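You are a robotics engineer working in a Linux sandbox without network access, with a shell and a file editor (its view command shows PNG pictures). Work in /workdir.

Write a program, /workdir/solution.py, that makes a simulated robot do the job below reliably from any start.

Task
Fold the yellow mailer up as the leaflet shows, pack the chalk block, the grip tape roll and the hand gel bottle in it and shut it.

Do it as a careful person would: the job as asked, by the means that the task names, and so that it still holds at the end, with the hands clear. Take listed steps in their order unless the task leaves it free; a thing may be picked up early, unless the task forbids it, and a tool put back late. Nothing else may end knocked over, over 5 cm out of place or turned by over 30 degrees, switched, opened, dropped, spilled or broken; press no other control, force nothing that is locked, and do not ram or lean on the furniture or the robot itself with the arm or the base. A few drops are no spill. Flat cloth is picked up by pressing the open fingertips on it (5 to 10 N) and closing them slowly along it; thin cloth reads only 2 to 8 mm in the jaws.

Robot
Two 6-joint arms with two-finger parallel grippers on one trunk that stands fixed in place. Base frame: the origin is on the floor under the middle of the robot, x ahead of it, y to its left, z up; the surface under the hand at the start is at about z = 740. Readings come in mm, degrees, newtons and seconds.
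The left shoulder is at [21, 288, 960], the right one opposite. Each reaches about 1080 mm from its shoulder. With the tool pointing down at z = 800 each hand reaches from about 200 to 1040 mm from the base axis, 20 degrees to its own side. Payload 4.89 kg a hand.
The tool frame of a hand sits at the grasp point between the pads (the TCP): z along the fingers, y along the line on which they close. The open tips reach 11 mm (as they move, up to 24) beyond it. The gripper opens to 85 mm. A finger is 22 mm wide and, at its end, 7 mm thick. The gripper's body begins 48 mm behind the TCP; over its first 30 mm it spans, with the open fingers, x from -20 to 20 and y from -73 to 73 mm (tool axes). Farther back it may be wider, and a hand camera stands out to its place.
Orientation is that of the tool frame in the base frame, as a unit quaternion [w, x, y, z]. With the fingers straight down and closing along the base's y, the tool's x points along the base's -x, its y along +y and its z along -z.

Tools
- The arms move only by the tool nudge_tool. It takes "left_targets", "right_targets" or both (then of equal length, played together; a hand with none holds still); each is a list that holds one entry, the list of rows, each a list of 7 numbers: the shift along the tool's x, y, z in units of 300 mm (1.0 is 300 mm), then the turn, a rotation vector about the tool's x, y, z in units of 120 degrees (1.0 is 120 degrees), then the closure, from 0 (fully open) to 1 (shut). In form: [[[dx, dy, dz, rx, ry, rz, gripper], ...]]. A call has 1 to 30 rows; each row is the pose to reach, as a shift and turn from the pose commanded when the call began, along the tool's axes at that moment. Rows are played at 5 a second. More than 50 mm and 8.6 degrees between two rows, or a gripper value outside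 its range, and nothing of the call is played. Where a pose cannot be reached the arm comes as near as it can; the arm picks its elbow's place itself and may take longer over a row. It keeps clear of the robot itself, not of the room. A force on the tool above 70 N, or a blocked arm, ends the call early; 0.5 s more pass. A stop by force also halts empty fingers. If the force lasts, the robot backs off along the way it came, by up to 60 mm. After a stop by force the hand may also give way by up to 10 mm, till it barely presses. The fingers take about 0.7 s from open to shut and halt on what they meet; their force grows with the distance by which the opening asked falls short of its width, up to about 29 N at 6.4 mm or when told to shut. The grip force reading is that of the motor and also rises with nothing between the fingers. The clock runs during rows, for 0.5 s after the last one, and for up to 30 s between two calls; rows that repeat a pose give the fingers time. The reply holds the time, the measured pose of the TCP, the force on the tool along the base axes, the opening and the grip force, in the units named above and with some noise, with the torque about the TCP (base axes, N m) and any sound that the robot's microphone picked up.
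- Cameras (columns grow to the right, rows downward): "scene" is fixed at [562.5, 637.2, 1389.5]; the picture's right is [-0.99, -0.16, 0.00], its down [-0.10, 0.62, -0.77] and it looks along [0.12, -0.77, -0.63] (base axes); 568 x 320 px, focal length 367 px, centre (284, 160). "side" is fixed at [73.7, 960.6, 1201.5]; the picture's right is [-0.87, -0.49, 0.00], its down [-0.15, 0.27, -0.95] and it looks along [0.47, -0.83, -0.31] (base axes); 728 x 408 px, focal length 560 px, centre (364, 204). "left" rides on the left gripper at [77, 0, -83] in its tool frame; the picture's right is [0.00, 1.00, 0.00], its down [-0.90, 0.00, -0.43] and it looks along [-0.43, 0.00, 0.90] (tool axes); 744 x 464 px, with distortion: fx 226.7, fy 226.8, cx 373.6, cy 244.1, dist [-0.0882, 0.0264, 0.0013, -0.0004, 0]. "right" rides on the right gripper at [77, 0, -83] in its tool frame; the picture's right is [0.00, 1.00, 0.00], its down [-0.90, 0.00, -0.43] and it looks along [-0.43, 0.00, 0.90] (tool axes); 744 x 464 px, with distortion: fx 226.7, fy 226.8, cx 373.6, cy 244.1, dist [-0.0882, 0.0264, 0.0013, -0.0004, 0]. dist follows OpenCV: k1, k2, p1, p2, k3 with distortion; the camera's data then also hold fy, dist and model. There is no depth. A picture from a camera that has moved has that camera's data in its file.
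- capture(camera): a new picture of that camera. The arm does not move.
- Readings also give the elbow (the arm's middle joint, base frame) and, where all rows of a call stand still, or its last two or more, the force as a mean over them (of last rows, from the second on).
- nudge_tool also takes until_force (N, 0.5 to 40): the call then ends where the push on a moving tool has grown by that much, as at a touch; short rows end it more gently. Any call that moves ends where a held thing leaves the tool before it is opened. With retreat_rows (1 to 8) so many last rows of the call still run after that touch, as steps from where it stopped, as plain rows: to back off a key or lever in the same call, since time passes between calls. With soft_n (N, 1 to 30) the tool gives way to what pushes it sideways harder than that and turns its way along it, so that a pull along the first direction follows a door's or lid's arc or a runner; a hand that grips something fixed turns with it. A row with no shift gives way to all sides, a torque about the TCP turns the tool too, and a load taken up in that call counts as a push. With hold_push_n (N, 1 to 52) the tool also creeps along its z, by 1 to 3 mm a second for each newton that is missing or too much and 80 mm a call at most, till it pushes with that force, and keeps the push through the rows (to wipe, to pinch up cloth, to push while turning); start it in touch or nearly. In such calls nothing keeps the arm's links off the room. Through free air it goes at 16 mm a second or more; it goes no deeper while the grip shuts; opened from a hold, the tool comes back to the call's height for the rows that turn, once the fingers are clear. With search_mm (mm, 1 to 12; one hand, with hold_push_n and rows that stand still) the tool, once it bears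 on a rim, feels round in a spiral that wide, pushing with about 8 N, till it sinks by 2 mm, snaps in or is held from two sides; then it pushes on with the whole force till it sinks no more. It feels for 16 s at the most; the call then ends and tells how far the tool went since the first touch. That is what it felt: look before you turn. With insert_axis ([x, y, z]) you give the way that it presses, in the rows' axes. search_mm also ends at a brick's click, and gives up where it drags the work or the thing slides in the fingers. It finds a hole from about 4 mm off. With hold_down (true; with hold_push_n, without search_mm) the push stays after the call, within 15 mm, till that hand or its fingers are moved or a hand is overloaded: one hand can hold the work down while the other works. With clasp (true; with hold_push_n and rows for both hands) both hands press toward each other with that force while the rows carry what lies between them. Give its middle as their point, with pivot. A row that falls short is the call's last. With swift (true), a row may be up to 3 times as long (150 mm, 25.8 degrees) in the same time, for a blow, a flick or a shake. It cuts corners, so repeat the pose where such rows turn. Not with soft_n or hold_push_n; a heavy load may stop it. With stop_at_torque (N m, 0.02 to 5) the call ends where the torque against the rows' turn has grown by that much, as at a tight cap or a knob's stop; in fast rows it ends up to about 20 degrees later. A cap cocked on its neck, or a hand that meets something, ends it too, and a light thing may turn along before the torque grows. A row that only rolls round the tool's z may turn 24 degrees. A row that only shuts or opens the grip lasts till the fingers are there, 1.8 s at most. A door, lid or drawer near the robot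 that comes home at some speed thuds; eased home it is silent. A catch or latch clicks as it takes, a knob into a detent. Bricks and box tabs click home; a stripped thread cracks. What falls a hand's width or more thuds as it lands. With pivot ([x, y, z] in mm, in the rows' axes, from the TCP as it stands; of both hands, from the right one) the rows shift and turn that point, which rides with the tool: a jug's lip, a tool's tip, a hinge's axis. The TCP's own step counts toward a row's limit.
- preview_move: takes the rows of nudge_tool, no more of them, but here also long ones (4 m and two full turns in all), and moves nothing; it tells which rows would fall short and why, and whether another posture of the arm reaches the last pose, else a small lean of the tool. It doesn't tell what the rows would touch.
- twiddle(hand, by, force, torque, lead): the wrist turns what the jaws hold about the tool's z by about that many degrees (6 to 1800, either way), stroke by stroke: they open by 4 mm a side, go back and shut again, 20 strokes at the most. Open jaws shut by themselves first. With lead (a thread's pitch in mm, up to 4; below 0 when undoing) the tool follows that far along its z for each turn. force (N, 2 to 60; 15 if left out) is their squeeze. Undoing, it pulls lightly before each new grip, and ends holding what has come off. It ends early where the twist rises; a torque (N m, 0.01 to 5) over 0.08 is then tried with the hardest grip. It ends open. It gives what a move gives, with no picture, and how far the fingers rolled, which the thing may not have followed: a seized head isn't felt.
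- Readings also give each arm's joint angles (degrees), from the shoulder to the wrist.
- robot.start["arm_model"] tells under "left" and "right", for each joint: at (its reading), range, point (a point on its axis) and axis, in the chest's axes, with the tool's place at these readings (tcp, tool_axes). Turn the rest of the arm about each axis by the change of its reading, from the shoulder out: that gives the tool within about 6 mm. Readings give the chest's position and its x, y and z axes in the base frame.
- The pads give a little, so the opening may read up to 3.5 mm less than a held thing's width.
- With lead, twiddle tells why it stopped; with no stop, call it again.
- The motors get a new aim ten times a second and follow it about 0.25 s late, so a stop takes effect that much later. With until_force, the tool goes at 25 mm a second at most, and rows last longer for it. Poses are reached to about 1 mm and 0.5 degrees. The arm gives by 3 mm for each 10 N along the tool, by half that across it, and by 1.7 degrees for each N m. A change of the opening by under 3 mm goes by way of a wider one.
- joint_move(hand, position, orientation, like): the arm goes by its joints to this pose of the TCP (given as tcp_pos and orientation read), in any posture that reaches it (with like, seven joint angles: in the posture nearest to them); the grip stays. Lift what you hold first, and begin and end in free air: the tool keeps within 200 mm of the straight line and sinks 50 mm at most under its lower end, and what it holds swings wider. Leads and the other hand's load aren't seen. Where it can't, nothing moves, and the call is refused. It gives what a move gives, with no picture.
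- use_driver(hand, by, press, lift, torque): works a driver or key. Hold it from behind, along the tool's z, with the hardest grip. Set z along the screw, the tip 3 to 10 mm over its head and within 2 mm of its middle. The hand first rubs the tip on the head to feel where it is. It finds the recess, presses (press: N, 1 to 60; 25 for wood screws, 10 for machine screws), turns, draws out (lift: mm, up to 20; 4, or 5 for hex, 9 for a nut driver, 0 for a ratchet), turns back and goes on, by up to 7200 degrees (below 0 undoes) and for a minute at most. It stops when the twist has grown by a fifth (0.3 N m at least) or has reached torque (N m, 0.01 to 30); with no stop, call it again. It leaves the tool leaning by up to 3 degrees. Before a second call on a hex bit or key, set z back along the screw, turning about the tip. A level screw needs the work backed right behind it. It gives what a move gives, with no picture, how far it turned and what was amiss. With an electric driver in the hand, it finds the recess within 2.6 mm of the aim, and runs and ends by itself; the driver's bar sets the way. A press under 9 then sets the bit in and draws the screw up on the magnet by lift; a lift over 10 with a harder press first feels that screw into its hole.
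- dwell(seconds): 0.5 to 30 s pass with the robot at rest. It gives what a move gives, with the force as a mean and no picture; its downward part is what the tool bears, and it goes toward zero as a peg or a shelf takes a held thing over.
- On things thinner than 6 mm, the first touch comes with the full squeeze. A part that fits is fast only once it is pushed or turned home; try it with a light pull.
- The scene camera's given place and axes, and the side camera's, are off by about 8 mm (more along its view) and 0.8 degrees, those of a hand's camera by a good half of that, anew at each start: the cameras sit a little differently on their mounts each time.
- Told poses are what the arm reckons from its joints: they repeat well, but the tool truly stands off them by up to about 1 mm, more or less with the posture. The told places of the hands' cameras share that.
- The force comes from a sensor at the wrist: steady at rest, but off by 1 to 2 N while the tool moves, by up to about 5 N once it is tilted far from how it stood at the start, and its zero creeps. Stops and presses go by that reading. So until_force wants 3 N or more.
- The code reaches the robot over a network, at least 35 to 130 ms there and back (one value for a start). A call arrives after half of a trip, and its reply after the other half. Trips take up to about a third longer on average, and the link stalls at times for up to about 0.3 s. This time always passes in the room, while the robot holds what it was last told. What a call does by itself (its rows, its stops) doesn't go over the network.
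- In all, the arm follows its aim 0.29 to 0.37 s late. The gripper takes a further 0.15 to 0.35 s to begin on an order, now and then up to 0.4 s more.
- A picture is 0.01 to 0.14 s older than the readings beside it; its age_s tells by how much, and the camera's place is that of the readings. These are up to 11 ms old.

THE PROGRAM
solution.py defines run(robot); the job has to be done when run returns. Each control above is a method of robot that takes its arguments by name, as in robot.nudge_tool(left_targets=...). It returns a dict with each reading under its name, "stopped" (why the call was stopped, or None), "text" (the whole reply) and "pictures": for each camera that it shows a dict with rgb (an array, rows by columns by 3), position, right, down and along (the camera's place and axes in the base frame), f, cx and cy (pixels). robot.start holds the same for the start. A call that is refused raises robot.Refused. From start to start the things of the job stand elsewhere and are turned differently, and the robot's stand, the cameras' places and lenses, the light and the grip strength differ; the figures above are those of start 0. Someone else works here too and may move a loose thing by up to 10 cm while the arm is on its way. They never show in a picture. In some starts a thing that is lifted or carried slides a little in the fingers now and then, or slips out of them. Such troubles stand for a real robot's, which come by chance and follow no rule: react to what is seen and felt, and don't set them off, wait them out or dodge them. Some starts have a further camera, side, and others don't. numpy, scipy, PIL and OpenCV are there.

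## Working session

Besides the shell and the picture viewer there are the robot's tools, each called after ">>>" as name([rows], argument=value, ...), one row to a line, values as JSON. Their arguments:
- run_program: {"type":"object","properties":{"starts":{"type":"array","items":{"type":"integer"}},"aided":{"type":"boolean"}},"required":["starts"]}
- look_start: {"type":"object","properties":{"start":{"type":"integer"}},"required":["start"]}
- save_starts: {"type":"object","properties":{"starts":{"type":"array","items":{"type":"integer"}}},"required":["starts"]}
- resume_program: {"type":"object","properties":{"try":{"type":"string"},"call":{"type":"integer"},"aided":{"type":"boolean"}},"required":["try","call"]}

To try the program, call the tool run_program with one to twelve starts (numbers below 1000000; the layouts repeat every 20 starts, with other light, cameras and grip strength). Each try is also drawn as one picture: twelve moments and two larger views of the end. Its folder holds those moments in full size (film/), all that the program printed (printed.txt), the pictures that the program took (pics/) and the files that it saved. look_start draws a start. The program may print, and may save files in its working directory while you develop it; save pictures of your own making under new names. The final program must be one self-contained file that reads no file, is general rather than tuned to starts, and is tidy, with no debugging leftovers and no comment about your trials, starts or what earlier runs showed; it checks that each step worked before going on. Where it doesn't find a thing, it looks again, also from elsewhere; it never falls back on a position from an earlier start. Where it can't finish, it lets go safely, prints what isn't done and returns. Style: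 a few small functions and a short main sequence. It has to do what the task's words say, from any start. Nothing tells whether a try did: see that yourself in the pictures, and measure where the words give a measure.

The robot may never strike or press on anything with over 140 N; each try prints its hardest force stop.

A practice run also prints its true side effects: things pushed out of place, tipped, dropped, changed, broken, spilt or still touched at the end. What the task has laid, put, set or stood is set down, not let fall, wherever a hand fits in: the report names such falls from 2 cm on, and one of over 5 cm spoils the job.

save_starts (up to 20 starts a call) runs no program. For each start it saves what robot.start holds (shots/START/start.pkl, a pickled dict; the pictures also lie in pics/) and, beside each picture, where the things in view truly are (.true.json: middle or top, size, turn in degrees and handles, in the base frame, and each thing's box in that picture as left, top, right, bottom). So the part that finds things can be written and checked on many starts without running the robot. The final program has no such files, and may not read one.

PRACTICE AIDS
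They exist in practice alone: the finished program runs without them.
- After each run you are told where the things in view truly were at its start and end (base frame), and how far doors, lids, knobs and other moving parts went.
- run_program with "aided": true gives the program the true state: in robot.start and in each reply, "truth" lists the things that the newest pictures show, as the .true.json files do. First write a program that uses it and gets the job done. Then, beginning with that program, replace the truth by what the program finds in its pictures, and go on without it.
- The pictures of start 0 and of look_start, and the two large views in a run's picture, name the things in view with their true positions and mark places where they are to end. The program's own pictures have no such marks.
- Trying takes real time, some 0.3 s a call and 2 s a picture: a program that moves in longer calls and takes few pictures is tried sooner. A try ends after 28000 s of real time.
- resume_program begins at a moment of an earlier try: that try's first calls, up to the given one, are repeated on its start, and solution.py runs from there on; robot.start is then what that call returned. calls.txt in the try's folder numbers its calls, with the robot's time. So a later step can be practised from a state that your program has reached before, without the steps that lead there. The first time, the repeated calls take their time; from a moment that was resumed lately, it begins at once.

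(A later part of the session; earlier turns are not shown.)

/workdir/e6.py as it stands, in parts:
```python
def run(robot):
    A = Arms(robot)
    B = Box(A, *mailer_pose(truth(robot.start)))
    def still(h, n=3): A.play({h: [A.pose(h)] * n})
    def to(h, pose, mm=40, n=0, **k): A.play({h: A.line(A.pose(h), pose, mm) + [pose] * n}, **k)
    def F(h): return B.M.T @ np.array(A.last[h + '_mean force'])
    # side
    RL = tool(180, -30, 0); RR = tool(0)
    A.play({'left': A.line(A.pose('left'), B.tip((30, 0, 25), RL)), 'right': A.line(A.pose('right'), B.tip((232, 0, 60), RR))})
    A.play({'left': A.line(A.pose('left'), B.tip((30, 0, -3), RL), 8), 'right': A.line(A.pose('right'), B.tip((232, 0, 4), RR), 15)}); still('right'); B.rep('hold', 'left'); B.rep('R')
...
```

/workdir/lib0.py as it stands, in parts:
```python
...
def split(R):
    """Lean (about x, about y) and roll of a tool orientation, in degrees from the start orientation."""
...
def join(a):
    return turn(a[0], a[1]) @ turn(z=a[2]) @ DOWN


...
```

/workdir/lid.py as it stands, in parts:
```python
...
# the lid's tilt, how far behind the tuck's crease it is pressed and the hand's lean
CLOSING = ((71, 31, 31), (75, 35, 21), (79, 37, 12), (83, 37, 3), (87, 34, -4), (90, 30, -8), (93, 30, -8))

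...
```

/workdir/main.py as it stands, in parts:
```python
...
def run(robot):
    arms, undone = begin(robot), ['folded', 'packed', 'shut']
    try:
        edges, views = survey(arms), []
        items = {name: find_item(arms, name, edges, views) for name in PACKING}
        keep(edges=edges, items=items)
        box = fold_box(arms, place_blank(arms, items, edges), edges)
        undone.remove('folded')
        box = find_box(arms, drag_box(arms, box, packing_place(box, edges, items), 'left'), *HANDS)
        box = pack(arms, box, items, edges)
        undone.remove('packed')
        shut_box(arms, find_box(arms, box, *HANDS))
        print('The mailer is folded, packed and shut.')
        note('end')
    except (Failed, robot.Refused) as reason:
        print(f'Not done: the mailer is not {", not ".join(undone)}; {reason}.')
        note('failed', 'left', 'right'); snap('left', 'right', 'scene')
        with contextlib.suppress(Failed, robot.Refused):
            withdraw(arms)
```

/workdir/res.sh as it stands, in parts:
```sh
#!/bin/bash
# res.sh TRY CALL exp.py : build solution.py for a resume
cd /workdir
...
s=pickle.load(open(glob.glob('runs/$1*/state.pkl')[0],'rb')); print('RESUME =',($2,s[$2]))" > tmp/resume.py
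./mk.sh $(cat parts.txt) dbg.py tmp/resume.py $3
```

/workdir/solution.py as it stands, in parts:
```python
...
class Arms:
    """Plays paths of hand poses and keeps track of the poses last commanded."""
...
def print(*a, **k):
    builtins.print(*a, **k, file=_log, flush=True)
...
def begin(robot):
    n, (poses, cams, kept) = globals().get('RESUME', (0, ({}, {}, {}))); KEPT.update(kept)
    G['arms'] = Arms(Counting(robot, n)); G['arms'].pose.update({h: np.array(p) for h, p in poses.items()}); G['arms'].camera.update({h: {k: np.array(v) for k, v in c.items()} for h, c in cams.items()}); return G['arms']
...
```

```bash
cd /workdir; cat place.py fold.py sides.py
```

```text
# ---------------------------------------------------------------- finding and placing the blank
OVERHANG = 20.0             # while folding, the table's edge lies this far in front of the mailer's middle
ASIDE = 214.0               # and its left edge this far beside it
MIDDLE = (0.0, 50.0, 0.0)   # of the flat blank
NOTCH = (121.5, 122.3)      # between a back ear and a wing
SHOULDER = {'left': (60.0, 420.0), 'right': (60.0, -420.0)}


def upright(hand, x, y, z, roll=0.0, gap=85.0, reach=885.0):
    """The fingers down at that point, the wrist leaning toward the shoulder as far as it must to reach it."""
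    away = np.array([x, y]) - SHOULDER[hand]
    lean = np.degrees(np.arcsin(np.clip((np.linalg.norm(away) - reach) / 266, 0, 0.7))) * unit(away)
    return np.r_[x, y, TABLE + z, lean[1], -lean[0], roll, gap]


def find_blank(arms, calibrate=False):
    for x in (None, 620, 780, 500):
        if x:
            arms.move({hand: [lifted(arms.pose[hand], 200), upright(hand, x, 80 - 170 * SIDE[hand], 290)] for hand in HANDS}, still=2)
        views = arms.look(*HANDS)
        rough = search_outline(views, BLANK, (380, 1000), (-250, 450), range(-180, 180, 3))
        place, agreed = fit_outline(views, BLANK, rough, list(arms.camera.values()) * calibrate)
        if len(agreed) > 0.7 * len(BLANK[0]):
            return place
    raise Failed('the flat mailer was not found')


def survey(arms):
    """Calibrates the hand cameras on the flat blank; gives the table's front and left edge."""
    for _ in range(3):
        place, views = find_blank(arms, calibrate=True), []
        x, y, _ = Frame(*place).point(MIDDLE)
        for ahead, aside, z, roll in ((0, 130, 230, 90), (60, 110, 130, 35), (10, 130, 150, -15)):
            arms.move({hand: [upright(hand, x + ahead, y - SIDE[hand] * aside, z, SIDE[hand] * roll)] for hand in HANDS}, still=2)
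            views += arms.look(*HANDS)
        for view in views[:2]:
            balance(view, Frame(*place))
        place, agreed = fit_outline(views, BLANK, place, list(arms.camera.values()))
        print('calibrated', place.round(1), len(agreed), {h: c['mount'].round(1) for h, c in arms.camera.items()})
        if len(agreed) > 0.45 * len(views) * len(BLANK[0]):
            return table_edges(views[:2], place)
    raise Failed('the cameras do not agree on the flat mailer')


def distance(points, item):
    """How far points on the table are from an item."""
    local, (length, width) = np.abs(Frame(*item[:3]).local(points)[..., :2]), item[3:5]
    if length == width:
        return np.linalg.norm(local, axis=-1) - width / 2
    return np.linalg.norm(np.maximum(local - [length / 2, width / 2], 0), axis=-1)


def places_along(route, step):
    places = [route[0]]
    for goal in route[1:]:
        change = goal - places[-1]
        n = int(np.ceil((np.hypot(*change[:2]) + 3 * abs(change[2])) / step))
        places += list(np.linspace(places[-1], goal, n + 1)[1:])
    return np.array(places)


def swept(route):
    return np.array([Frame(*place).point(BLANK[0, ::2]) for place in places_along(route, 25)])


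def plan_slide(place, goal, items, edges):
    """The shortest way for the blank to the goal that keeps it off the items and the fingers on the table."""
    def cost(route):
        points = swept(route)
        notches = np.array([Frame(*p).point([(s * NOTCH[0], NOTCH[1], 0) for s in (-1, 1)]) for p in places_along(route, 25)])
        margins = [distance(points, item).min(1) - 25 for item in items.values()]
        margins += [edges[1] + 45 - points[..., 1].max(1), edges[0] + 440 - points[..., 0].max(1),
                    edges[1] - 25 - notches[..., 1].max(1), notches[..., 0].min(1) - edges[0] - 25]
        return 25 * len(points) + 0.1 * np.sum(np.maximum(-np.array(margins), 0) ** 3)

    def through(x, y, part):
        yaw = place[2] + part * (goal[2] - place[2])
        return np.r_[([x, y, 0] - turn(z=yaw) @ MIDDLE)[:2], yaw]

    place = np.r_[place[:2], goal[2] + wrap(place[2] - goal[2])]
    routes = [[place, goal]] + [[place, through(edges[0] + x, edges[1] - y, a), through(edges[0] + x, edges[1] - y, b), goal]
                                for x in range(80, 290, 30) for y in range(170, 270, 20) for a, b in ((0, 0), (0, 1), (0.3, 0.7), (1, 1))]
    return min(routes, key=cost)


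def slide(arms, route):
    """Cages the blank with a fingertip in each notch and slides it along the route, as far as the wrists can turn; gives the place reached."""
    places = places_along(route, 6.5)
    if abs(places[-1, 2] - places[0, 2]) > 100:
        places = places[np.abs(places[:, 2] - places[-1, 2]) > 85]
    middle = places[[0, -1], 2].mean()
    flip, spin = (1 if sind(middle) < 0 else -1), wrap(middle + 90, 180) - middle

    def finger(hand, place, spread, z):
        x, y, _ = Frame(*place).point([flip * SIDE[hand] * (NOTCH[0] + spread), NOTCH[1] + spread / 4, 0])
        pose = upright(hand, x, y, z, place[2] + spin, 0)
        frame = axes(pose)
        corner = sum(size * np.tanh(frame[2, k] * 10) * frame[:, k] for k, size in ((0, 11), (1, 7)))
        return resting(shifted(pose, corner[0], corner[1]))

    def both(keys, **options):
        arms.move({hand: [finger(hand, *key) for key in keys] for hand in HANDS}, **options)

    first, last = places[0], places[-1]
    both([(first, 14, 80), (first, 14, 25), (first, 14, 10), (first, 14, 5)], still=2)
    seen, agreed = fit_outline(arms.look(*HANDS), BLANK, first)
    print('at the notches', (seen - first).round(1), len(agreed))
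    if len(agreed) < 50 or np.abs(seen - first).max() > 6:
        both([(first, 14, 60)])
        return first
    both([(first, 14, -0.5)] * 2 + [(first, 7, -0.5)] + [(place, 0, -0.5) for place in places], mm=45, still=1)
    both([(last, 4, -0.5), (last, 6, 8), (last, 8, 60)], mm=30)
    return last


def folding_place(edges):
    """At the table's edge, where fingers can get under the blank, and no farther left than the right wrist can pass the left shoulder."""
    x = edges[0] + OVERHANG
    return np.array([x, min(edges[1] - ASIDE, 343 - np.sqrt(max(0.0, 222 ** 2 - (x - 305) ** 2))), -90])


def place_blank(arms, items, edges):
    goal = folding_place(edges)
    for _ in range(7):
        place = find_blank(arms)
        seen(place, [])
        if (np.abs(place - goal) < [5, 9, 2.5]).all():
            return Frame(*place)
        route = plan_slide(place, goal, items, edges)
        print('route', np.round(route), {name: distance(swept(route), at).min().round() for name, at in items.items()})
        x, y, _ = Frame(*slide(arms, route)).point(MIDDLE)
        arms.move({hand: [upright(hand, x, y - 150 * SIDE[hand], 170, gap=0)] for hand in HANDS}, still=2)
    raise Failed('the flat mailer could not be slid to the edge of the table')


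def find_item(arms, name, edges, views=()):
    """Looks for an item in these views and then from more places over the table."""
    x, y = (edges[0] - 70, edges[0] + 520), (edges[1] - 760, edges[1])
    item = spot_item(views, name, x, y)
    for ahead, aside, roll in ((250, 520, 0), (330, 600, 40), (150, 450, -30), (330, 400, 0), (200, 380, 30)):
        if item is None:
            arms.move({'right': [lifted(arms.pose['right'], 240), upright('right', edges[0] + ahead, edges[1] - aside, 240, roll)]}, still=2)
            views[:] = arms.look('right')
            item = spot_item(views, name, x, y)
    if item is None:
        raise Failed(f'the {name} was not found')
    return item


# ---------------------------------------------------------------- folding the walls and ears
CARD = 2.8          # thickness
WALL_Y = 59.0       # front and back crease
SIDE_X = 98.3       # side creases
EAR_X = 94.8        # ear creases
HEIGHT = 55.0       # walls, crease to crease


def beside(box, hand):
    """A pose clear of the mailer, from which the hand's camera sees its side."""
    return box.pose(hand, 165, -15, 125, out=20)


def relocate(arms, box, shape, *hands):
    """Finds the mailer anew by the parts of its outline that lie on the table; the given hands go beside it for that."""
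    for rise, enough in ((0, 48), (70, 48), (35, 40)):
        arms.move({hand: [shifted(beside(box, hand), z=rise)] for hand in hands}, still=2)
        views = arms.look(*HANDS)
        place, agreed = fit_outline(views, shape, box.place)
        if len(agreed) < enough:
            place, agreed = fit_outline(views, shape, search_near(views, shape, box.place))
        seen(place, agreed)
        if len(agreed) >= enough:
            return Frame(*place), views
    raise Failed('the mailer is not where it was left')


def card_at(view, box, x, y, z=CARD):
    """Whether the view shows card at that point of the mailer's frame."""
    return yellow(*view.colours(box.point(grid((x - 3, x + 4), (y - 3, y + 4), z - TABLE, 2)))).mean() > 0.5


def push_square(arms, box, edge):
    """Pushes the blank back to its place at the table's edge, by the front edges of its side panels."""
    goal = Frame(edge + OVERHANG, box.place[1], -90)
    keys = (box, -85, 60), (box, -85, -8), (goal, -74, -8), (goal, -68.4, -8), (goal, -68.4, -8), (goal, -82, -8), (goal, -82, 60)
    arms.move({hand: [frame.pose(hand, 187, y, z, back=15) for frame, y, z in keys] for hand in HANDS}, mm=15)
    return goal


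def hold_down(arms, box, hand, x, y, over=85.0, depth=13.0, **lean):
    """Presses the card on the table with the closed fingers."""
    spot = resting(box.pose(hand, x, y, CARD, **{'out': 30, **lean}))
    arms.move({hand: [shifted(spot, z=over), shifted(spot, z=12)]}, still=3)
    before = arms.force(hand)
    arms.move({hand: [shifted(spot, z=-depth)]}, mm=5, still=3)
    push = arms.force(hand) - before
    if push[2] < 0.8 * depth or arms.measured(hand)[2] > spot[2] + 3:
        raise Failed('the holding hand is not on the flat card')
    arms.move({hand: [shifted(arms.pose[hand], *(0.45 * push[:2]))]}, still=2)
    note('held', hand)


def hold_inside(arms, box, hand):
    """Holds the bottom down with the hand turned so that it fits between the folded ears."""
    hold_down(arms, box, hand, 30, -5, depth=7, out=25, back=-8, roll=90)


def let_go(arms, hand, height=100.0):
    here = arms.pose[hand]
    arms.move({hand: [shifted(here, z=7), shifted(here, z=14), lifted(here, height)]})


def behind(box, hand, contact, normal, reach, **lean):
    """The closed fingers behind a panel: they touch its edge at `contact`, `reach` mm from their ends."""
    pose = box.pose(hand, *contact, **lean)
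    frame = axes(pose)
    normal = box.axes @ (np.array(normal) * [SIDE[hand], 1, 1])
    across = unit(normal - (normal @ frame[:, 2]) * frame[:, 2])
    thickness = 11 * abs(across @ frame[:, 0]) + 12 * abs(across @ frame[:, 1])
    return shifted(pose, *(reach * frame[:, 2] - thickness * across))


def against(box, hand, contact, normal, **lean):
    """The closed fingers with their end on a panel at `contact`, on the side to which `normal` points."""
    pose = box.pose(hand, *contact, **lean)
    normal = box.axes @ (np.array(normal) * [SIDE[hand], 1, 1])
    x, y, z = axes(pose).T @ normal
    return shifted(pose, *(normal * (CARD / 2 + 11 * abs(x) + max(7 * abs(y), 12.7 * abs(y) + 4 * z))))


def fold_back_wall(arms, box, edge):
    """Rocks the blank over the table's edge, gets a finger under the lid and bends the back wall far over with it."""
    def rocker(tilt):
        lever = 88 - (box.place[0] - edge)
        return resting(box.pose('right', 45, lever * (1 - cosd(tilt)) - 99, CARD - lever * sind(tilt), out=30))

    def under(angle, x=83.0):
        contact = (x, WALL_Y + 191 * cosd(angle), 191 * sind(angle))
        return behind(box, 'left', contact, (0, -sind(angle), cosd(angle)), 27, out=52, back=19, roll=-70)

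    def on_back(angle, r):
        part = np.interp(r, [46, 180], [0, 1])
        contact = (60 * part, WALL_Y + r * cosd(angle), CARD / 2 + r * sind(angle))
        return against(box, 'left', contact, (0, sind(angle), -cosd(angle)), out=25 + 25 * part, back=15, roll=-70)

    def swing(start, end, step):
        arms.move({'left': [under(a) for a in np.arange(start, end, step)] + [under(end)]}, still=2)

    arms.move({'right': [shifted(rocker(0), z=70), shifted(rocker(0), z=10)], 'left': [shifted(under(20, 125), z=50), under(20, 120)]})
    arms.move({'right': [rocker(0), rocker(7), rocker(14)]}, mm=5)
    arms.move({'left': [under(16.5, 105), under(16.5), under(19)]}, mm=15)
    note('under', 'right', 'left')
    arms.move({'right': [shifted(rocker(14), z=15), shifted(rocker(0), z=25)]})
    hold_down(arms, box, 'right', 40, 15, over=25, back=-10)
    swing(19, 85, 1.3)
    note('85', 'right', 'left')
    swing(80, 38, -7)
    let_go(arms, 'right', 35)
    hold_down(arms, box, 'right', 145, 2, over=25)
    swing(40, 75, 5)
    swing(75, 130, 1.3)
    down = [on_back(130, r) for r in (180, 140, 90, 65)]
    arms.move({'left': down}, mm=15)
    arms.move({'left': [on_back(a, -42 / cosd(a)) for a in range(132, 160, 3)]}, still=3)
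    note('back 154', 'right', 'left')
    missing = 20 - arms.force('left')[2]
    arms.move({'left': [shifted(arms.pose['left'], z=-np.clip(0.8 * missing, 0, 7))]}, mm=2, still=3)
    note('back more', 'right', 'left')
    arms.wait(12)
    arms.move({'left': [on_back(140, 55)] + down[::-1]}, mm=20)
    swing(125, 80, -7)
    arms.move({'left': [under(66, 130), box.pose('left', 190, 60, 220, out=35)]})
    let_go(arms, 'right')
    note('back done')


def fold_front_wall(arms, box):
    def pushing(angle, r=44.0):
        return box.pose('right', 55, -WALL_Y - r * cosd(angle) - 5, r * sind(angle) - 5, back=-35, roll=90)

    hold_down(arms, box, 'left', 45, 16, back=-12)
    arms.move({'right': [box.pose('right', 55, -140, 60, back=-35, roll=90), box.pose('right', 55, -132, -22, back=-35, roll=90)]})
    arms.move({'right': [pushing(-20)] + [pushing(a) for a in (*range(-5, 130, 12), *range(132, 154, 3))]}, mm=15, still=2)
    note('front 150', 'right', 'left')
    arms.wait(13)
    arms.move({'right': [pushing(a) for a in range(140, 49, -15)] + [box.pose('right', 110, -110, 90, back=-25, roll=40)]})
    note('front released', 'right', 'left')


def ear_pose(box, hand, end, angle, wall=87.0, r=40.0):
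    """The finger behind an ear of the front (end = -1) or the back wall (end = 1)."""
    up, inward = np.array([0, end * cosd(wall), sind(wall)]), np.array([0, -end * sind(wall), cosd(wall)])
    along = np.array([1.0, 0, 0])
    contact = [EAR_X, end * WALL_Y, CARD / 2] + 13 * up + r * (cosd(angle) * along + sind(angle) * inward)
    if end > 0:
        lean = dict(out=np.interp(angle, [45, 90, 150], [42, 28, 12]), back=np.interp(angle, [45, 120], [0, -12]))
    else:
        lean = dict(out=np.interp(angle, [0, 60, 150], [10, 18, 12]), back=np.interp(angle, [-20, 20], [5, 0]))
    pose = against(box, hand, contact, sind(angle) * along - cosd(angle) * inward, **lean)
    return shifted(pose, z=max(0.0, resting(box.pose(hand, 0, 0, CARD + 4, **lean))[2] - pose[2]))


def fold_ears(arms, box, hand):
    away, ends = box.axes @ [SIDE[hand] * 35, 0, 75], (-1, 1)
    for _ in range(2):
        for end in ends:
            there = [ear_pose(box, hand, end, angle) for angle in np.linspace(-34, 150, 16)]
            back = [ear_pose(box, hand, end, angle) for angle in range(135, 59, -15)]
            arms.move({hand: [shifted(there[0], *away), *there]}, still=12)
            note('ear', hand)
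            arms.move({hand: [*back, shifted(back[-1], *away)]})
        arms.move({hand: [box.pose(hand, 175, 40, 125, out=20)]}, still=2)
        view, = arms.look(hand)
        ends = [end for end in ends if card_at(view, box, SIDE[hand] * 132, end * 66, 32)]
        print('ears', ends)
        if not ends:
            return
    raise Failed(f'the {hand} ears did not stay folded in')


# ---------------------------------------------------------------- rolling the side walls
def square_walls(arms, box, hand):
    """Nudges the front and the back wall upright, so that the ears lie low enough for the side walls."""
    def at(x, y, z):
        return box.pose(hand, x, y, z, out=25)

    arms.move({hand: [at(190, 60, 130), at(190, 108, 125), at(118, 108, 120), at(118, 90, 120), at(118, 80, 120), at(118, 72, 120)]}, mm=25, still=2)
    note('back nudged', hand)
    arms.move({hand: [at(118, 85, 120), at(118, 100, 120), at(190, 100, 125), at(170, -90, 100), at(60, -90, 85), at(60, -90, 46)]}, mm=30)
    arms.move({hand: [at(60, -70, 46)]}, mm=5, still=2)
    note('front nudged', hand)
    arms.move({hand: [at(60, -80, 46), at(60, -90, 50), at(60, -90, 90)]})


def side_under(box, hand, angle, r=88.0):
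    contact = (SIDE_X + r * cosd(angle), -55.5, r * sind(angle))
    return behind(box, hand, contact, (-sind(angle), 0, cosd(angle)), np.interp(angle, [20, 70], [30, 24]),
                  back=np.interp(angle, [30, 90], [-34, -27]), out=np.interp(angle, [25, 90], [-5, 10]))


def side_over(box, hand, angle, gap=0.0):
    """The inner finger on the inner wall, which is turned by `angle` from pointing straight up."""
    top = np.array([SIDE_X - 6.7 * sind(angle / 2), np.interp(angle, [0, 50], [-35, -5]), CARD / 2 + HEIGHT + 6.7 * cosd(angle / 2)])
    contact = top + np.interp(angle, [30, 80], [42, 32]) * np.array([-sind(angle), 0, cosd(angle)])
    out = np.interp(angle, [0, 40, 60], [18, 10, 15])
    return against(box, hand, contact + gap / 2 * np.array([cosd(out), 0, -sind(out)]), (cosd(angle), 0, sind(angle)),
                   out=out, back=np.interp(angle, [0, 50], [-22, 0]), gap=gap)


def astride(box, hand, inner_x, inner_z, out, gap):
    """The jaws across the side wall, given by the end of the inner pad."""
    return box.pose(hand, inner_x + gap / 2 * cosd(out), -5, inner_z - gap / 2 * sind(out), out=out, gap=gap)


def roll_side(arms, box, hand):
    """Raises a side wall from under its overhanging corner and rolls the inner wall over, till both are between the fingers."""
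    start = shifted(side_under(box, hand, -4), *(box.axes @ [0, -22, 0]))
    arms.move({hand: [shifted(start, z=110), start]})
    arms.move({hand: [side_under(box, hand, a) for a in range(-4, 89, 4)]}, mm=12, still=1)
    note('side up', hand)
    arms.move({hand: [side_over(box, hand, a) for a in range(0, 51, 5)]}, mm=8)
    arms.move({hand: [side_over(box, hand, 50, gap) for gap in (12, 24, 36, 48) for _ in range(3)]}, still=2)
    arms.move({hand: [side_over(box, hand, a, 48) for a in range(55, 81, 5)] + [astride(box, hand, 60, 62, 12, 46)]}, mm=6)
    note('side over', hand)
    if arms.touch(hand, [astride(box, hand, 58, 49, 4, 46), astride(box, hand, 61, 39, 2, 41)], 14):
        raise Failed(f'the {hand} wall did not come between the fingers')


def pinch_side(arms, box, hand):
    """Turns the inner wall down with one finger while the other backs the outer wall, and draws the tabs into their slots."""
    def jaws(keys, rows):
        return {hand: [astride(box, hand, *key) for key in keys for _ in range(rows)]}

    note('astride', hand)
    let_go(arms, OTHER[hand])
    arms.move(jaws([(66, 29, 0, 36), (71, 20, 0, 31)], 3))
    for z in (10, 8, 7, 7):
        arms.move(jaws([(76, z + 3, 0, 26), (81, z, 0, 20), (85, z, 0, 16), (88, z, 0, 12), (91.5, z, 0, 6.5)], 3), still=2)
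        note('pinched', hand)
        if not 12 < arms.reply[hand + '_grip_width'] < 30:
            break
    if not 7.5 < arms.reply[hand + '_grip_width'] < 12:
        raise Failed(f'the {hand} inner wall did not come upright')
    arms.move(jaws([(91.5, z - 10, 0, 6.5)], 1), mm=2, still=3)
    note('slid', hand)
    arms.move(jaws([(80, 10, 0, 26), (62, 14, 0, 46)], 3))
    arms.move(jaws([(62, 72, 0, 46)], 1), mm=25)


def lock_side(arms, box, hand):
    """Brings the tabs of a rolled side wall home and presses on its top."""
    arms.heard = ''
    pinch_side(arms, box, hand)
    arms.move({hand: [box.pose(hand, 95, 10, 72)] * 4 + [box.pose(hand, 95, 10, 62)]})
    arms.move({hand: [box.pose(hand, 95, 10, 49)]}, mm=2, still=3)
    note('pressed', hand)
    arms.move({hand: [box.pose(hand, 95, 10, 60), box.pose(hand, 95, -5, 75)]}, mm=6, still=2)
    if 'click' not in arms.heard:
        raise Failed(f'the tabs of the {hand} wall did not click home')


def drag_box(arms, box, goal, hand):
    """Draws the box to `goal` by the hand's side wall and lets go of it."""
    def jaws(frame, z, gap):
        return frame.pose(hand, 95, -5, z, gap=gap)

    arms.move({hand: [jaws(box, 75, 30)] * 3 + [jaws(box, 30, 30)] + [jaws(box, 30, 0)] * 5}, mm=25)
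    if not 5 < arms.reply[hand + '_grip_width'] < 14:
        raise Failed('the side wall is not between the fingers')
    arms.move({hand: [jaws(box, 31.5, 0), jaws(goal, 31.5, 0), jaws(goal, 30, 0)]}, mm=15, still=1)
    note('dragged', hand)
    arms.move({hand: [jaws(goal, 30, 30)] * 5 + [jaws(goal, 120, 30)]})
    return goal


def left_side_place(edges):
    """Where the left arm has room for its elbow while it works from in front of the table."""
    x, y = SHOULDER['left']
    room = np.sqrt(max(0.0, 320 ** 2 - (edges[0] + OVERHANG - 185 - x) ** 2))
    return Frame(edges[0] + OVERHANG, min(edges[1] - ASIDE, y - 186 - room), -90)


def fold_box(arms, box, edges):
    """Steps 2 to 5 of the leaflet."""
    edge, left_panel = edges[0], PANELS[:, PANELS[0, :, 0] < 0]
    fold_back_wall(arms, box, edge)
    box, views = relocate(arms, box, PANELS, *HANDS)
    if card_at(views[1], box, 120, 190):
        raise Failed('the back wall did not stay up')
    if box.place[0] < edge + OVERHANG - 3:
        box, _ = relocate(arms, push_square(arms, box, edge), PANELS, *HANDS)
    fold_front_wall(arms, box)
    box, views = relocate(arms, box, PANELS, 'right')
    if card_at(views[1], box, 130, -95):
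        raise Failed('the front wall did not stay up')
    fold_ears(arms, box, 'right')
    for hand in ('right', 'left'):
        let_go(arms, OTHER[hand])
        box, _ = relocate(arms, box, PANELS, *HANDS)
        hold_inside(arms, box, hand)
        box, _ = relocate(arms, box, PANELS, OTHER[hand])
        if hand == 'right':
            fold_ears(arms, box, 'left')
    square_walls(arms, box, 'right')
    box, _ = relocate(arms, box, PANELS, 'right')
    roll_side(arms, box, 'right')
    lock_side(arms, box, 'right')
    box, _ = relocate(arms, box, left_panel, 'left')
    box = drag_box(arms, box, left_side_place(edges), 'right')
    hold_inside(arms, box, 'right')
    box, _ = relocate(arms, box, left_panel, 'left')
    roll_side(arms, box, 'left')
    lock_side(arms, box, 'left')
    arms.move({'right': [beside(box, 'right')]})
    return box
```

```bash
cd /workdir; sed -i 's/(90, 30, -8), (93, 30, -8))/(90, 30, -8), (92, 30, -8))/' lid.py
cat > strip.py <<'E'
"""Builds the clean solution.py from the part files."""
import ast, re
HEAD = '''"""Folds the yellow mailer as the leaflet shows, packs the three things in it and shuts it.

The hand cameras are calibrated on the flat blank. The blank is slid to the table's edge, where fingers get under
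its panels, and every crease is bent well past its angle because the card springs back. Lengths are in mm, angles in degrees.
"""
'''
text = ''.join(open(f).read() for f in open('parts.txt').read().split() + ['main.py'])
keep = ("print('The mailer is folded", "print(f'Not done")
lines = [l for l in text.split('\n') if not re.match(r'\s+(note|seen|keep|print)\(', l) or l.strip().startswith(keep)]
out = HEAD + '\n'.join(lines).replace('begin(robot)', 'Arms(robot)')
ast.parse(out)
assert not re.search(r'\b(note|keep|snap|G_item|truth|open)\(', out)
open('solution.py', 'w').write(out)
print(len(out.split('\n')), 'lines; longest', max(map(len, out.split('\n'))))
E
python3 strip.py; python3 -m pyflakes solution.py 2>&1 | head; python3 - <<'E'
import ast,builtins,re
src=open('/workdir/solution.py').read(); t=ast.parse(src)
defs=[n.name for n in ast.walk(t) if isinstance(n,(ast.FunctionDef,ast.ClassDef))]+[x.id for n in t.body if isinstance(n,ast.Assign) for x in n.targets if isinstance(x,ast.Name)]
print('unused',[d for d in defs if len(re.findall(r'\b'+d+r'\b',src))<2])
names={n.id for n in ast.walk(t) if isinstance(n,ast.Name) and isinstance(n.ctx,ast.Load)}
bound={n.id for n in ast.walk(t) if isinstance(n,ast.Name) and not isinstance(n.ctx,ast.Load)}|set(defs)|{a.arg for n in ast.walk(t) if isinstance(n,ast.arguments) for a in n.args+n.kwonlyargs+[x for x in (n.vararg,n.kwarg) if x]}
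print('unbound',names-bound-set(dir(builtins)))
E
tail -32 solution.py
```

```text
1142 lines; longest 149
python3.13: No module named pyflakes
unused ['run']
unbound {'cv2', 'contextlib', 'Rotation', 'np', 'collections', 're', 'least_squares'}
        raise Failed('the lid is not shut with its wings and tuck inside')


# ---------------------------------------------------------------- the job
def withdraw(arms):
    """Sets down or lets go of whatever the hands hold and takes them clear."""
    for hand in HANDS:
        width = arms.reply[hand + '_grip_width']
        if width > arms.pose[hand][6] + 2:
            if width > 30:
                arms.touch(hand, [shifted(arms.pose[hand], z=TABLE + 3 - arms.pose[hand][2])], 4)
            arms.move({hand: [opened(arms.pose[hand], min(width + 12, 85))]}, still=4)
    for hand in HANDS:
        let_go(arms, hand, 240)


def run(robot):
    arms, undone = Arms(robot), ['folded', 'packed', 'shut']
    try:
        edges, views = survey(arms), []
        items = {name: find_item(arms, name, edges, views) for name in PACKING}
        box = fold_box(arms, place_blank(arms, items, edges), edges)
        undone.remove('folded')
        box = find_box(arms, drag_box(arms, box, packing_place(box, edges, items), 'left'), *HANDS)
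        box = pack(arms, box, items, edges)
        undone.remove('packed')
        shut_box(arms, find_box(arms, box, *HANDS))
        print('The mailer is folded, packed and shut.')
    except (Failed, robot.Refused) as reason:
        print(f'Not done: the mailer is not {", not ".join(undone)}; {reason}.')
        with contextlib.suppress(Failed, robot.Refused):
            withdraw(arms)
```

>>> run_program(starts=[100,101,102,103,107,109,111,113,115,116,119,126])

```text
start 100: the program ran to its end; ended at 641 s after 279 calls; force stops 0; side effects: none; picture: runs/055_start100/film.png
truly, at the start (base frame, mm): yellow mailer middle [641.0, -12.0, 741.0], turned 57.0 degrees; chalk block middle [600.0, -236.0, 755.0], turned -159.0 degrees; yellow mailer inside top [638.0, -10.0, 743.0], turned 57.0 degrees; grip tape roll middle [454.0, -252.0, 752.0], turned 126.0 degrees; hand gel bottle middle [739.0, -265.0, 751.0], turned 152.0 degrees; vinyl hand weight middle [544.0, -490.0, 764.0], turned 0.0 degrees; vinyl hand weight middle [456.0, -490.0, 761.0], turned 0.0 degrees; vinyl hand weight middle [632.0, -490.0, 761.0], turned 0.0 degrees; yellow mailer right lid wing middle [553.0, 172.0, 741.0], turned to 0.0 degrees (shut 90.0, open 0.0); yellow mailer right back ear middle [634.0, 136.0, 741.0], turned to 0.0 degrees (shut 90.0, open 0.0); yellow mailer left inner wall middle [540.0, -170.0, 741.0], turned to 0.0 degrees (shut 90.0, open 0.0); yellow mailer left wall top middle [557.0, -144.0, 741.0], turned to 0.0 degrees (shut 90.0, open 0.0); yellow mailer lid middle [496.0, 81.0, 741.0], turned to -0.0 degrees (shut 90.0, open 0.0); yellow mailer back wall middle [568.0, 35.0, 741.0], turned to -0.0 degrees (shut 90.0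, open 0.0); yellow mailer right outer wall middle [709.0, 95.0, 741.0], turned to -0.0 degrees (shut 90.0, open 0.0); yellow mailer right wall top middle [725.0, 121.0, 741.0], turned to 0.0 degrees (shut 90.0, open 0.0)
truly, at the end (base frame, mm): yellow mailer middle [568.0, 20.0, 741.0], turned -90.0 degrees; chalk block middle [576.0, 30.0, 758.0], turned 180.0 degrees; yellow mailer inside top [572.0, 20.0, 743.0], turned -90.0 degrees; grip tape roll middle [565.0, -28.0, 755.0], turned -166.0 degrees; hand gel bottle middle [575.0, 77.0, 754.0], turned 179.0 degrees; yellow mailer right wall top middle [567.0, -75.0, 797.0], turned to 85.8 degrees (shut 90.0, open 0.0); yellow mailer left wall top middle [568.0, 116.0, 797.0], turned to 87.5 degrees (shut 90.0, open 0.0); yellow mailer right front ear middle [532.0, -75.0, 770.0], turned to 89.5 degrees (shut 90.0, open 0.0); yellow mailer left front ear middle [533.0, 116.0, 770.0], turned to 89.5 degrees (shut 90.0, open 0.0); yellow mailer right outer wall middle [567.0, -78.0, 769.0], turned to 89.5 degrees (shut 90.0, open 0.0); yellow mailer left outer wall middle [568.0, 119.0, 769.0], turned to 89.5 degrees (shut 90.0, open 0.0); yellow mailer right inner wall middle [567.0, -71.0, 770.0], turned to 93.4 degrees (shut 90.0, open 0.0); yellow mailer right lid wing middle [569.0, -67.0, 774.0], turned to 88.9 degrees (shut 90.0, open 0.0); yellow mailer left inner wall middle [568.0, 112.0, 770.0], turned to 91.7 degrees (shut 90.0, open 0.0); yellow mailer left lid wing middle [570.0, 108.0, 774.0], turned to 88.8 degrees (shut 90.0, open 0.0); yellow mailer right back ear middle [601.0, -75.0, 768.0], turned to 89.5 degrees (shut 90.0, open 0.0)
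truly, parts that move: yellow mailer right lid wing turns from 90 (shut) to 0 (open) degrees: 0 at the start, -9.1 to 151.8 on the way, 88.9 at the end; yellow mailer right back ear turns from 90 (shut) to 0 (open) degrees: 0 at the start, -27.8 to 146.1 on the way, 89.5 at the end; yellow mailer left inner wall turns from 90 (shut) to 0 (open) degrees: 0 at the start, 0 to 109.1 on the way, 91.7 at the end; yellow mailer left wall top turns from 90 (shut) to 0 (open) degrees: 0 at the start, 0 to 97.8 on the way, 87.5 at the end; yellow mailer lid turns from 90 (shut) to 0 (open) degrees: -0 at the start, -4.2 to 92.8 on the way, 92.8 at the end; yellow mailer back wall turns from 90 (shut) to 0 (open) degrees: -0 at the start, -0.4 to 148 on the way, 89.1 at the end; yellow mailer right outer wall turns from 90 (shut) to 0 (open) degrees: -0 at the start, -0.2 to 90.5 on the way, 89.5 at the end; yellow mailer right wall top turns from 90 (shut) to 0 (open) degrees: 0 at the start, 0 to 97.8 on the way, 85.8 at the end
The mailer is folded, packed and shut.

start 101: the program ran to its end; ended at 580 s after 271 calls; force stops 0; side effects: none; picture: runs/055_start101/film.png
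truly, at the start (base frame, mm): yellow mailer middle [757.0, 119.0, 741.0], turned -58.0 degrees; chalk block middle [922.0, -263.0, 755.0], turned -13.0 degrees; yellow mailer inside top [761.0, 121.0, 743.0], turned -58.0 degrees; grip tape roll middle [711.0, -144.0, 752.0], turned -121.0 degrees; hand gel bottle middle [922.0, -152.0, 751.0], turned -154.0 degrees; vinyl hand weight middle [656.0, -390.0, 761.0], turned 0.0 degrees; yellow mailer left front ear middle [621.0, 176.0, 741.0], turned to -0.0 degrees (shut 90.0, open 0.0); vinyl hand weight middle [744.0, -390.0, 764.0], turned 0.0 degrees; yellow mailer left outer wall middle [691.0, 225.0, 741.0], turned to -0.0 degrees (shut 90.0, open 0.0); yellow mailer left wall top middle [674.0, 252.0, 741.0], turned to 0.0 degrees (shut 90.0, open 0.0); yellow mailer left inner wall middle [658.0, 277.0, 741.0], turned to 0.0 degrees (shut 90.0, open 0.0); yellow mailer front wall middle [684.0, 73.0, 741.0], turned to 0.0 degrees (shut 90.0, open 0.0); thumb nut middle [700.0, -504.0, 749.0], turned -90.0 degrees; yellow mailer left back ear middle [765.0, 266.0, 741.0], turned to 0.0 degrees (shut 90.0, open 0.0); vinyl hand weight middle [832.0, -390.0, 761.0], turned 0.0 degrees; yellow mailer back wall middle [831.0, 165.0, 741.0], turned to -0.0 degrees (shut 90.0, open 0.0)
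truly, at the end (base frame, mm): yellow mailer middle [669.0, 117.0, 741.0], turned -91.0 degrees; chalk block middle [680.0, 127.0, 758.0], turned -1.0 degrees; yellow mailer inside top [673.0, 117.0, 743.0], turned -91.0 degrees; grip tape roll middle [665.0, 69.0, 755.0], turned -54.0 degrees; hand gel bottle middle [683.0, 175.0, 754.0], turned 175.0 degrees; yellow mailer right wall top middle [667.0, 22.0, 797.0], turned to 84.8 degrees (shut 90.0, open 0.0); yellow mailer left wall top middle [670.0, 213.0, 797.0], turned to 86.5 degrees (shut 90.0, open 0.0); yellow mailer right front ear middle [632.0, 23.0, 770.0], turned to 89.5 degrees (shut 90.0, open 0.0); yellow mailer left front ear middle [635.0, 213.0, 770.0], turned to 89.5 degrees (shut 90.0, open 0.0); yellow mailer right outer wall middle [667.0, 19.0, 769.0], turned to 89.5 degrees (shut 90.0, open 0.0); yellow mailer left outer wall middle [670.0, 216.0, 769.0], turned to 89.5 degrees (shut 90.0, open 0.0); yellow mailer right inner wall middle [667.0, 26.0, 770.0], turned to 94.4 degrees (shut 90.0, open 0.0); yellow mailer left inner wall middle [670.0, 209.0, 770.0], turned to 92.7 degrees (shut 90.0, open 0.0); yellow mailer right lid wing middle [671.0, 30.0, 774.0], turned to 90.3 degrees (shut 90.0, open 0.0); yellow mailer left lid wing middle [673.0, 205.0, 774.0], turned to 89.2 degrees (shut 90.0, open 0.0); yellow mailer right back ear middle [701.0, 22.0, 769.0], turned to 89.5 degrees (shut 90.0, open 0.0)
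truly, parts that move: yellow mailer left front ear turns from 90 (shut) to 0 (open) degrees: -0 at the start, -27.9 to 146.9 on the way, 89.5 at the end; yellow mailer left outer wall turns from 90 (shut) to 0 (open) degrees: -0 at the start, -0 to 90.5 on the way, 89.5 at the end; yellow mailer left wall top turns from 90 (shut) to 0 (open) degrees: 0 at the start, 0 to 98.5 on the way, 86.5 at the end; yellow mailer left inner wall turns from 90 (shut) to 0 (open) degrees: 0 at the start, 0 to 108.7 on the way, 92.7 at the end; yellow mailer front wall turns from 90 (shut) to 0 (open) degrees: 0 at the start, -0.1 to 146.7 on the way, 84.5 at the end; yellow mailer left back ear turns from 90 (shut) to 0 (open) degrees: 0 at the start, -27.9 to 144.8 on the way, 89.5 at the end; yellow mailer back wall turns from 90 (shut) to 0 (open) degrees: -0 at the start, -0.6 to 148 on the way, 87.5 at the end; yellow mailer right outer wall turns from 90 (shut) to 0 (open) degrees: -0 at the start, -0.2 to 90.5 on the way, 89.5 at the end
The mailer is folded, packed and shut.

start 102: the program ran to its end; ended at 598 s after 262 calls; force stops 0; side effects: none; picture: runs/055_start102/film.png
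truly, at the start (base frame, mm): yellow mailer middle [547.0, 188.0, 741.0], turned -98.0 degrees; chalk block middle [816.0, -147.0, 755.0], turned 84.0 degrees; yellow mailer inside top [551.0, 187.0, 743.0], turned -98.0 degrees; grip tape roll middle [683.0, -44.0, 752.0], turned -45.0 degrees; hand gel bottle middle [630.0, -189.0, 751.0], turned -89.0 degrees; yellow mailer left back ear middle [649.0, 295.0, 741.0], turned to 0.0 degrees (shut 90.0, open 0.0); yellow mailer left lid wing middle [734.0, 269.0, 741.0], turned to 0.0 degrees (shut 90.0, open 0.0); yellow mailer left outer wall middle [566.0, 313.0, 741.0], turned to -0.0 degrees (shut 90.0, open 0.0); yellow mailer left wall top middle [570.0, 343.0, 741.0], turned to 0.0 degrees (shut 90.0, open 0.0); yellow mailer lid middle [717.0, 163.0, 741.0], turned to -0.0 degrees (shut 90.0, open 0.0); yellow mailer back wall middle [633.0, 175.0, 741.0], turned to -0.0 degrees (shut 90.0, open 0.0); yellow mailer left inner wall middle [574.0, 373.0, 741.0], turned to 0.0 degrees (shut 90.0, open 0.0); vinyl hand weight middle [682.0, -340.0, 761.0], turned 0.0 degrees; yellow mailer tuck flap middle [797.0, 151.0, 741.0], turned to -0.0 degrees (shut 90.0, open 0.0); vinyl hand weight middle [770.0, -340.0, 764.0], turned 0.0 degrees; vinyl hand weight middle [594.0, -340.0, 764.0], turned 0.0 degrees
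truly, at the end (base frame, mm): yellow mailer middle [567.0, 203.0, 741.0], turned -91.0 degrees; chalk block middle [577.0, 214.0, 758.0], turned -1.0 degrees; yellow mailer inside top [571.0, 203.0, 743.0], turned -91.0 degrees; grip tape roll middle [564.0, 155.0, 755.0], turned 13.0 degrees; hand gel bottle middle [578.0, 262.0, 754.0], turned 179.0 degrees; yellow mailer right wall top middle [565.0, 108.0, 797.0], turned to 85.1 degrees (shut 90.0, open 0.0); yellow mailer left wall top middle [569.0, 298.0, 797.0], turned to 86.9 degrees (shut 90.0, open 0.0); yellow mailer right front ear middle [530.0, 108.0, 770.0], turned to 89.5 degrees (shut 90.0, open 0.0); yellow mailer left front ear middle [534.0, 299.0, 770.0], turned to 89.5 degrees (shut 90.0, open 0.0); yellow mailer right outer wall middle [565.0, 104.0, 769.0], turned to 89.5 degrees (shut 90.0, open 0.0); yellow mailer left outer wall middle [569.0, 301.0, 769.0], turned to 89.5 degrees (shut 90.0, open 0.0); yellow mailer right inner wall middle [565.0, 111.0, 770.0], turned to 94.1 degrees (shut 90.0, open 0.0); yellow mailer right lid wing middle [567.0, 116.0, 774.0], turned to 89.5 degrees (shut 90.0, open 0.0); yellow mailer left inner wall middle [569.0, 294.0, 770.0], turned to 92.3 degrees (shut 90.0, open 0.0); yellow mailer left lid wing middle [571.0, 290.0, 774.0], turned to 88.9 degrees (shut 90.0, open 0.0); yellow mailer right back ear middle [599.0, 107.0, 768.0], turned to 89.5 degrees (shut 90.0, open 0.0)
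truly, parts that move: yellow mailer left back ear turns from 90 (shut) to 0 (open) degrees: 0 at the start, -26.5 to 143.2 on the way, 89.5 at the end; yellow mailer left lid wing turns from 90 (shut) to 0 (open) degrees: 0 at the start, 0 to 154.6 on the way, 88.9 at the end; yellow mailer left outer wall turns from 90 (shut) to 0 (open) degrees: -0 at the start, -0 to 90.5 on the way, 89.5 at the end; yellow mailer left wall top turns from 90 (shut) to 0 (open) degrees: 0 at the start, 0 to 97.6 on the way, 86.9 at the end; yellow mailer lid turns from 90 (shut) to 0 (open) degrees: -0 at the start, -4.6 to 93.1 on the way, 93.1 at the end; yellow mailer back wall turns from 90 (shut) to 0 (open) degrees: -0 at the start, -0.4 to 147.1 on the way, 89.2 at the end; yellow mailer left inner wall turns from 90 (shut) to 0 (open) degrees: 0 at the start, 0 to 109.2 on the way, 92.3 at the end; yellow mailer tuck flap turns from 90 (shut) to 0 (open) degrees: -0 at the start, -0 to 109.8 on the way, 86.1 at the end
The mailer is folded, packed and shut.

start 103: the program ran to its end; ended at 634 s after 280 calls; force stops 0; side effects: none; picture: runs/055_start103/film.png
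truly, at the start (base frame, mm): yellow mailer middle [790.0, 156.0, 741.0], turned 63.0 degrees; chalk block middle [579.0, -207.0, 755.0], turned 131.0 degrees; yellow mailer inside top [786.0, 158.0, 743.0], turned 63.0 degrees; grip tape roll middle [814.0, -116.0, 752.0], turned -34.0 degrees; hand gel bottle middle [682.0, -106.0, 751.0], turned -77.0 degrees; vinyl hand weight middle [644.0, -340.0, 764.0], turned 0.0 degrees; vinyl hand weight middle [732.0, -340.0, 761.0], turned 0.0 degrees; vinyl hand weight middle [556.0, -340.0, 761.0], turned 0.0 degrees; vinyl hand weight middle [820.0, -340.0, 764.0], turned 0.0 degrees; thumb nut middle [688.0, -454.0, 749.0], turned -90.0 degrees; yellow mailer tuck flap middle [564.0, 270.0, 741.0], turned to -0.0 degrees (shut 90.0, open 0.0); yellow mailer lid middle [637.0, 233.0, 741.0], turned to -0.0 degrees (shut 90.0, open 0.0); thumb nut middle [600.0, -454.0, 749.0], turned -90.0 degrees; yellow mailer right lid wing middle [684.0, 329.0, 741.0], turned to 0.0 degrees (shut 90.0, open 0.0); yellow mailer left lid wing middle [587.0, 138.0, 741.0], turned to 0.0 degrees (shut 90.0, open 0.0); yellow mailer back wall middle [712.0, 195.0, 741.0], turned to -0.0 degrees (shut 90.0, open 0.0)
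truly, at the end (base frame, mm): yellow mailer middle [572.0, 141.0, 741.0], turned -90.0 degrees; chalk block middle [580.0, 151.0, 758.0], turned 180.0 degrees; yellow mailer inside top [576.0, 141.0, 743.0], turned -90.0 degrees; grip tape roll middle [569.0, 94.0, 755.0], turned 34.0 degrees; hand gel bottle middle [584.0, 200.0, 754.0], turned 174.0 degrees; yellow mailer right wall top middle [572.0, 46.0, 797.0], turned to 86.2 degrees (shut 90.0, open 0.0); yellow mailer left wall top middle [572.0, 237.0, 797.0], turned to 87.6 degrees (shut 90.0, open 0.0); yellow mailer right front ear middle [536.0, 46.0, 770.0], turned to 89.5 degrees (shut 90.0, open 0.0); yellow mailer left front ear middle [536.0, 236.0, 770.0], turned to 89.5 degrees (shut 90.0, open 0.0); yellow mailer right outer wall middle [572.0, 43.0, 769.0], turned to 89.5 degrees (shut 90.0, open 0.0); yellow mailer left outer wall middle [572.0, 240.0, 769.0], turned to 89.5 degrees (shut 90.0, open 0.0); yellow mailer right inner wall middle [572.0, 50.0, 770.0], turned to 93.0 degrees (shut 90.0, open 0.0); yellow mailer right lid wing middle [574.0, 54.0, 774.0], turned to 88.9 degrees (shut 90.0, open 0.0); yellow mailer left inner wall middle [572.0, 233.0, 770.0], turned to 91.7 degrees (shut 90.0, open 0.0); yellow mailer left lid wing middle [574.0, 229.0, 774.0], turned to 88.9 degrees (shut 90.0, open 0.0); yellow mailer right back ear middle [606.0, 46.0, 768.0], turned to 89.5 degrees (shut 90.0, open 0.0)
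truly, parts that move: yellow mailer tuck flap turns from 90 (shut) to 0 (open) degrees: -0 at the start, -0 to 112.4 on the way, 85.7 at the end; yellow mailer lid turns from 90 (shut) to 0 (open) degrees: -0 at the start, -4.9 to 93.4 on the way, 93.4 at the end; yellow mailer right lid wing turns from 90 (shut) to 0 (open) degrees: 0 at the start, -1.1 to 152.7 on the way, 88.9 at the end; yellow mailer left lid wing turns from 90 (shut) to 0 (open) degrees: 0 at the start, 0 to 154.7 on the way, 88.9 at the end; yellow mailer back wall turns from 90 (shut) to 0 (open) degrees: -0 at the start, -0.4 to 148.3 on the way, 88.9 at the end; yellow mailer left outer wall turns from 90 (shut) to 0 (open) degrees: -0 at the start, -0 to 90.5 on the way, 89.5 at the end; yellow mailer right back ear turns from 90 (shut) to 0 (open) degrees: 0 at the start, -29 to 144.2 on the way, 89.5 at the end; yellow mailer left wall top turns from 90 (shut) to 0 (open) degrees: 0 at the start, 0 to 98.9 on the way, 87.6 at the end
The mailer is folded, packed and shut.

start 107: the program ran to its end; ended at 609 s after 282 calls; force stops 0; side effects: none; picture: runs/055_start107/film.png
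truly, at the start (base frame, mm): yellow mailer middle [773.0, 244.0, 741.0], turned -67.0 degrees; chalk block middle [679.0, -101.0, 755.0], turned -19.0 degrees; yellow mailer inside top [776.0, 246.0, 743.0], turned -67.0 degrees; grip tape roll middle [877.0, -146.0, 752.0], turned -88.0 degrees; hand gel bottle middle [858.0, -49.0, 751.0], turned 30.0 degrees; vinyl hand weight middle [606.0, -290.0, 761.0], turned 0.0 degrees; vinyl hand weight middle [694.0, -290.0, 764.0], turned 0.0 degrees; vinyl hand weight middle [782.0, -290.0, 761.0], turned 0.0 degrees; yellow mailer left front ear middle [646.0, 321.0, 741.0], turned to -0.0 degrees (shut 90.0, open 0.0); yellow mailer left inner wall middle [698.0, 416.0, 741.0], turned to 0.0 degrees (shut 90.0, open 0.0); thumb nut middle [650.0, -404.0, 749.0], turned -90.0 degrees; yellow mailer left wall top middle [710.0, 388.0, 741.0], turned to 0.0 degrees (shut 90.0, open 0.0); yellow mailer left outer wall middle [722.0, 360.0, 741.0], turned to -0.0 degrees (shut 90.0, open 0.0); yellow mailer right front ear middle [743.0, 99.0, 741.0], turned to -0.0 degrees (shut 90.0, open 0.0); vinyl hand weight middle [870.0, -290.0, 764.0], turned 0.0 degrees; thumb nut middle [738.0, -404.0, 749.0], turned -90.0 degrees
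truly, at the end (base frame, mm): yellow mailer middle [614.0, 242.0, 741.0], turned -90.0 degrees; chalk block middle [625.0, 252.0, 758.0], turned 0.0 degrees; yellow mailer inside top [618.0, 242.0, 743.0], turned -90.0 degrees; grip tape roll middle [612.0, 193.0, 755.0], turned -16.0 degrees; hand gel bottle middle [623.0, 301.0, 754.0], turned 1.0 degrees; yellow mailer right wall top middle [614.0, 147.0, 797.0], turned to 84.5 degrees (shut 90.0, open 0.0); yellow mailer left wall top middle [614.0, 337.0, 797.0], turned to 85.9 degrees (shut 90.0, open 0.0); yellow mailer right front ear middle [579.0, 147.0, 770.0], turned to 89.5 degrees (shut 90.0, open 0.0); yellow mailer left front ear middle [579.0, 337.0, 770.0], turned to 89.5 degrees (shut 90.0, open 0.0); yellow mailer right outer wall middle [614.0, 143.0, 769.0], turned to 89.5 degrees (shut 90.0, open 0.0); yellow mailer left outer wall middle [614.0, 341.0, 769.0], turned to 89.5 degrees (shut 90.0, open 0.0); yellow mailer right inner wall middle [614.0, 151.0, 770.0], turned to 94.7 degrees (shut 90.0, open 0.0); yellow mailer left inner wall middle [614.0, 333.0, 770.0], turned to 93.4 degrees (shut 90.0, open 0.0); yellow mailer right lid wing middle [617.0, 155.0, 774.0], turned to 88.9 degrees (shut 90.0, open 0.0); yellow mailer left lid wing middle [616.0, 329.0, 774.0], turned to 89.7 degrees (shut 90.0, open 0.0); yellow mailer right back ear middle [648.0, 147.0, 768.0], turned to 89.5 degrees (shut 90.0, open 0.0)
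truly, parts that move: yellow mailer left front ear turns from 90 (shut) to 0 (open) degrees: -0 at the start, -27.9 to 143.9 on the way, 89.5 at the end; yellow mailer left inner wall turns from 90 (shut) to 0 (open) degrees: 0 at the start, 0 to 109.1 on the way, 93.4 at the end; yellow mailer left wall top turns from 90 (shut) to 0 (open) degrees: 0 at the start, 0 to 95.7 on the way, 85.9 at the end; yellow mailer left outer wall turns from 90 (shut) to 0 (open) degrees: -0 at the start, -0 to 90.5 on the way, 89.5 at the end; yellow mailer right front ear turns from 90 (shut) to 0 (open) degrees: -0 at the start, -27.9 to 146.8 on the way, 89.5 at the end; yellow mailer right outer wall turns from 90 (shut) to 0 (open) degrees: -0 at the start, -0.2 to 90.5 on the way, 89.5 at the end; yellow mailer left back ear turns from 90 (shut) to 0 (open) degrees: 0 at the start, -27.8 to 145.4 on the way, 89.5 at the end; yellow mailer right wall top turns from 90 (shut) to 0 (open) degrees: 0 at the start, 0 to 98 on the way, 84.5 at the end
The mailer is folded, packed and shut.

start 109: the program ran to its end; ended at 605 s after 268 calls; force stops 0; side effects: none; picture: runs/055_start109/film.png
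truly, at the start (base frame, mm): yellow mailer middle [668.0, 82.0, 741.0], turned -118.0 degrees; chalk block middle [600.0, -215.0, 755.0], turned 135.0 degrees; yellow mailer inside top [671.0, 80.0, 743.0], turned -118.0 degrees; grip tape roll middle [724.0, -269.0, 752.0], turned 72.0 degrees; hand gel bottle middle [898.0, -202.0, 751.0], turned 165.0 degrees; vinyl hand weight middle [606.0, -440.0, 761.0], turned 0.0 degrees; vinyl hand weight middle [694.0, -440.0, 764.0], turned 0.0 degrees; yellow mailer front wall middle [592.0, 123.0, 741.0], turned to 0.0 degrees (shut 90.0, open 0.0); yellow mailer right front ear middle [535.0, 16.0, 741.0], turned to -0.0 degrees (shut 90.0, open 0.0); yellow mailer right outer wall middle [608.0, -29.0, 741.0], turned to -0.0 degrees (shut 90.0, open 0.0); yellow mailer left front ear middle [651.0, 229.0, 741.0], turned to -0.0 degrees (shut 90.0, open 0.0); yellow mailer right wall top middle [593.0, -56.0, 741.0], turned to 0.0 degrees (shut 90.0, open 0.0); vinyl hand weight middle [782.0, -440.0, 761.0], turned 0.0 degrees; thumb nut middle [650.0, -554.0, 749.0], turned -90.0 degrees; yellow mailer right inner wall middle [579.0, -83.0, 741.0], turned to 0.0 degrees (shut 90.0, open 0.0); yellow mailer left outer wall middle [728.0, 193.0, 741.0], turned to -0.0 degrees (shut 90.0, open 0.0)
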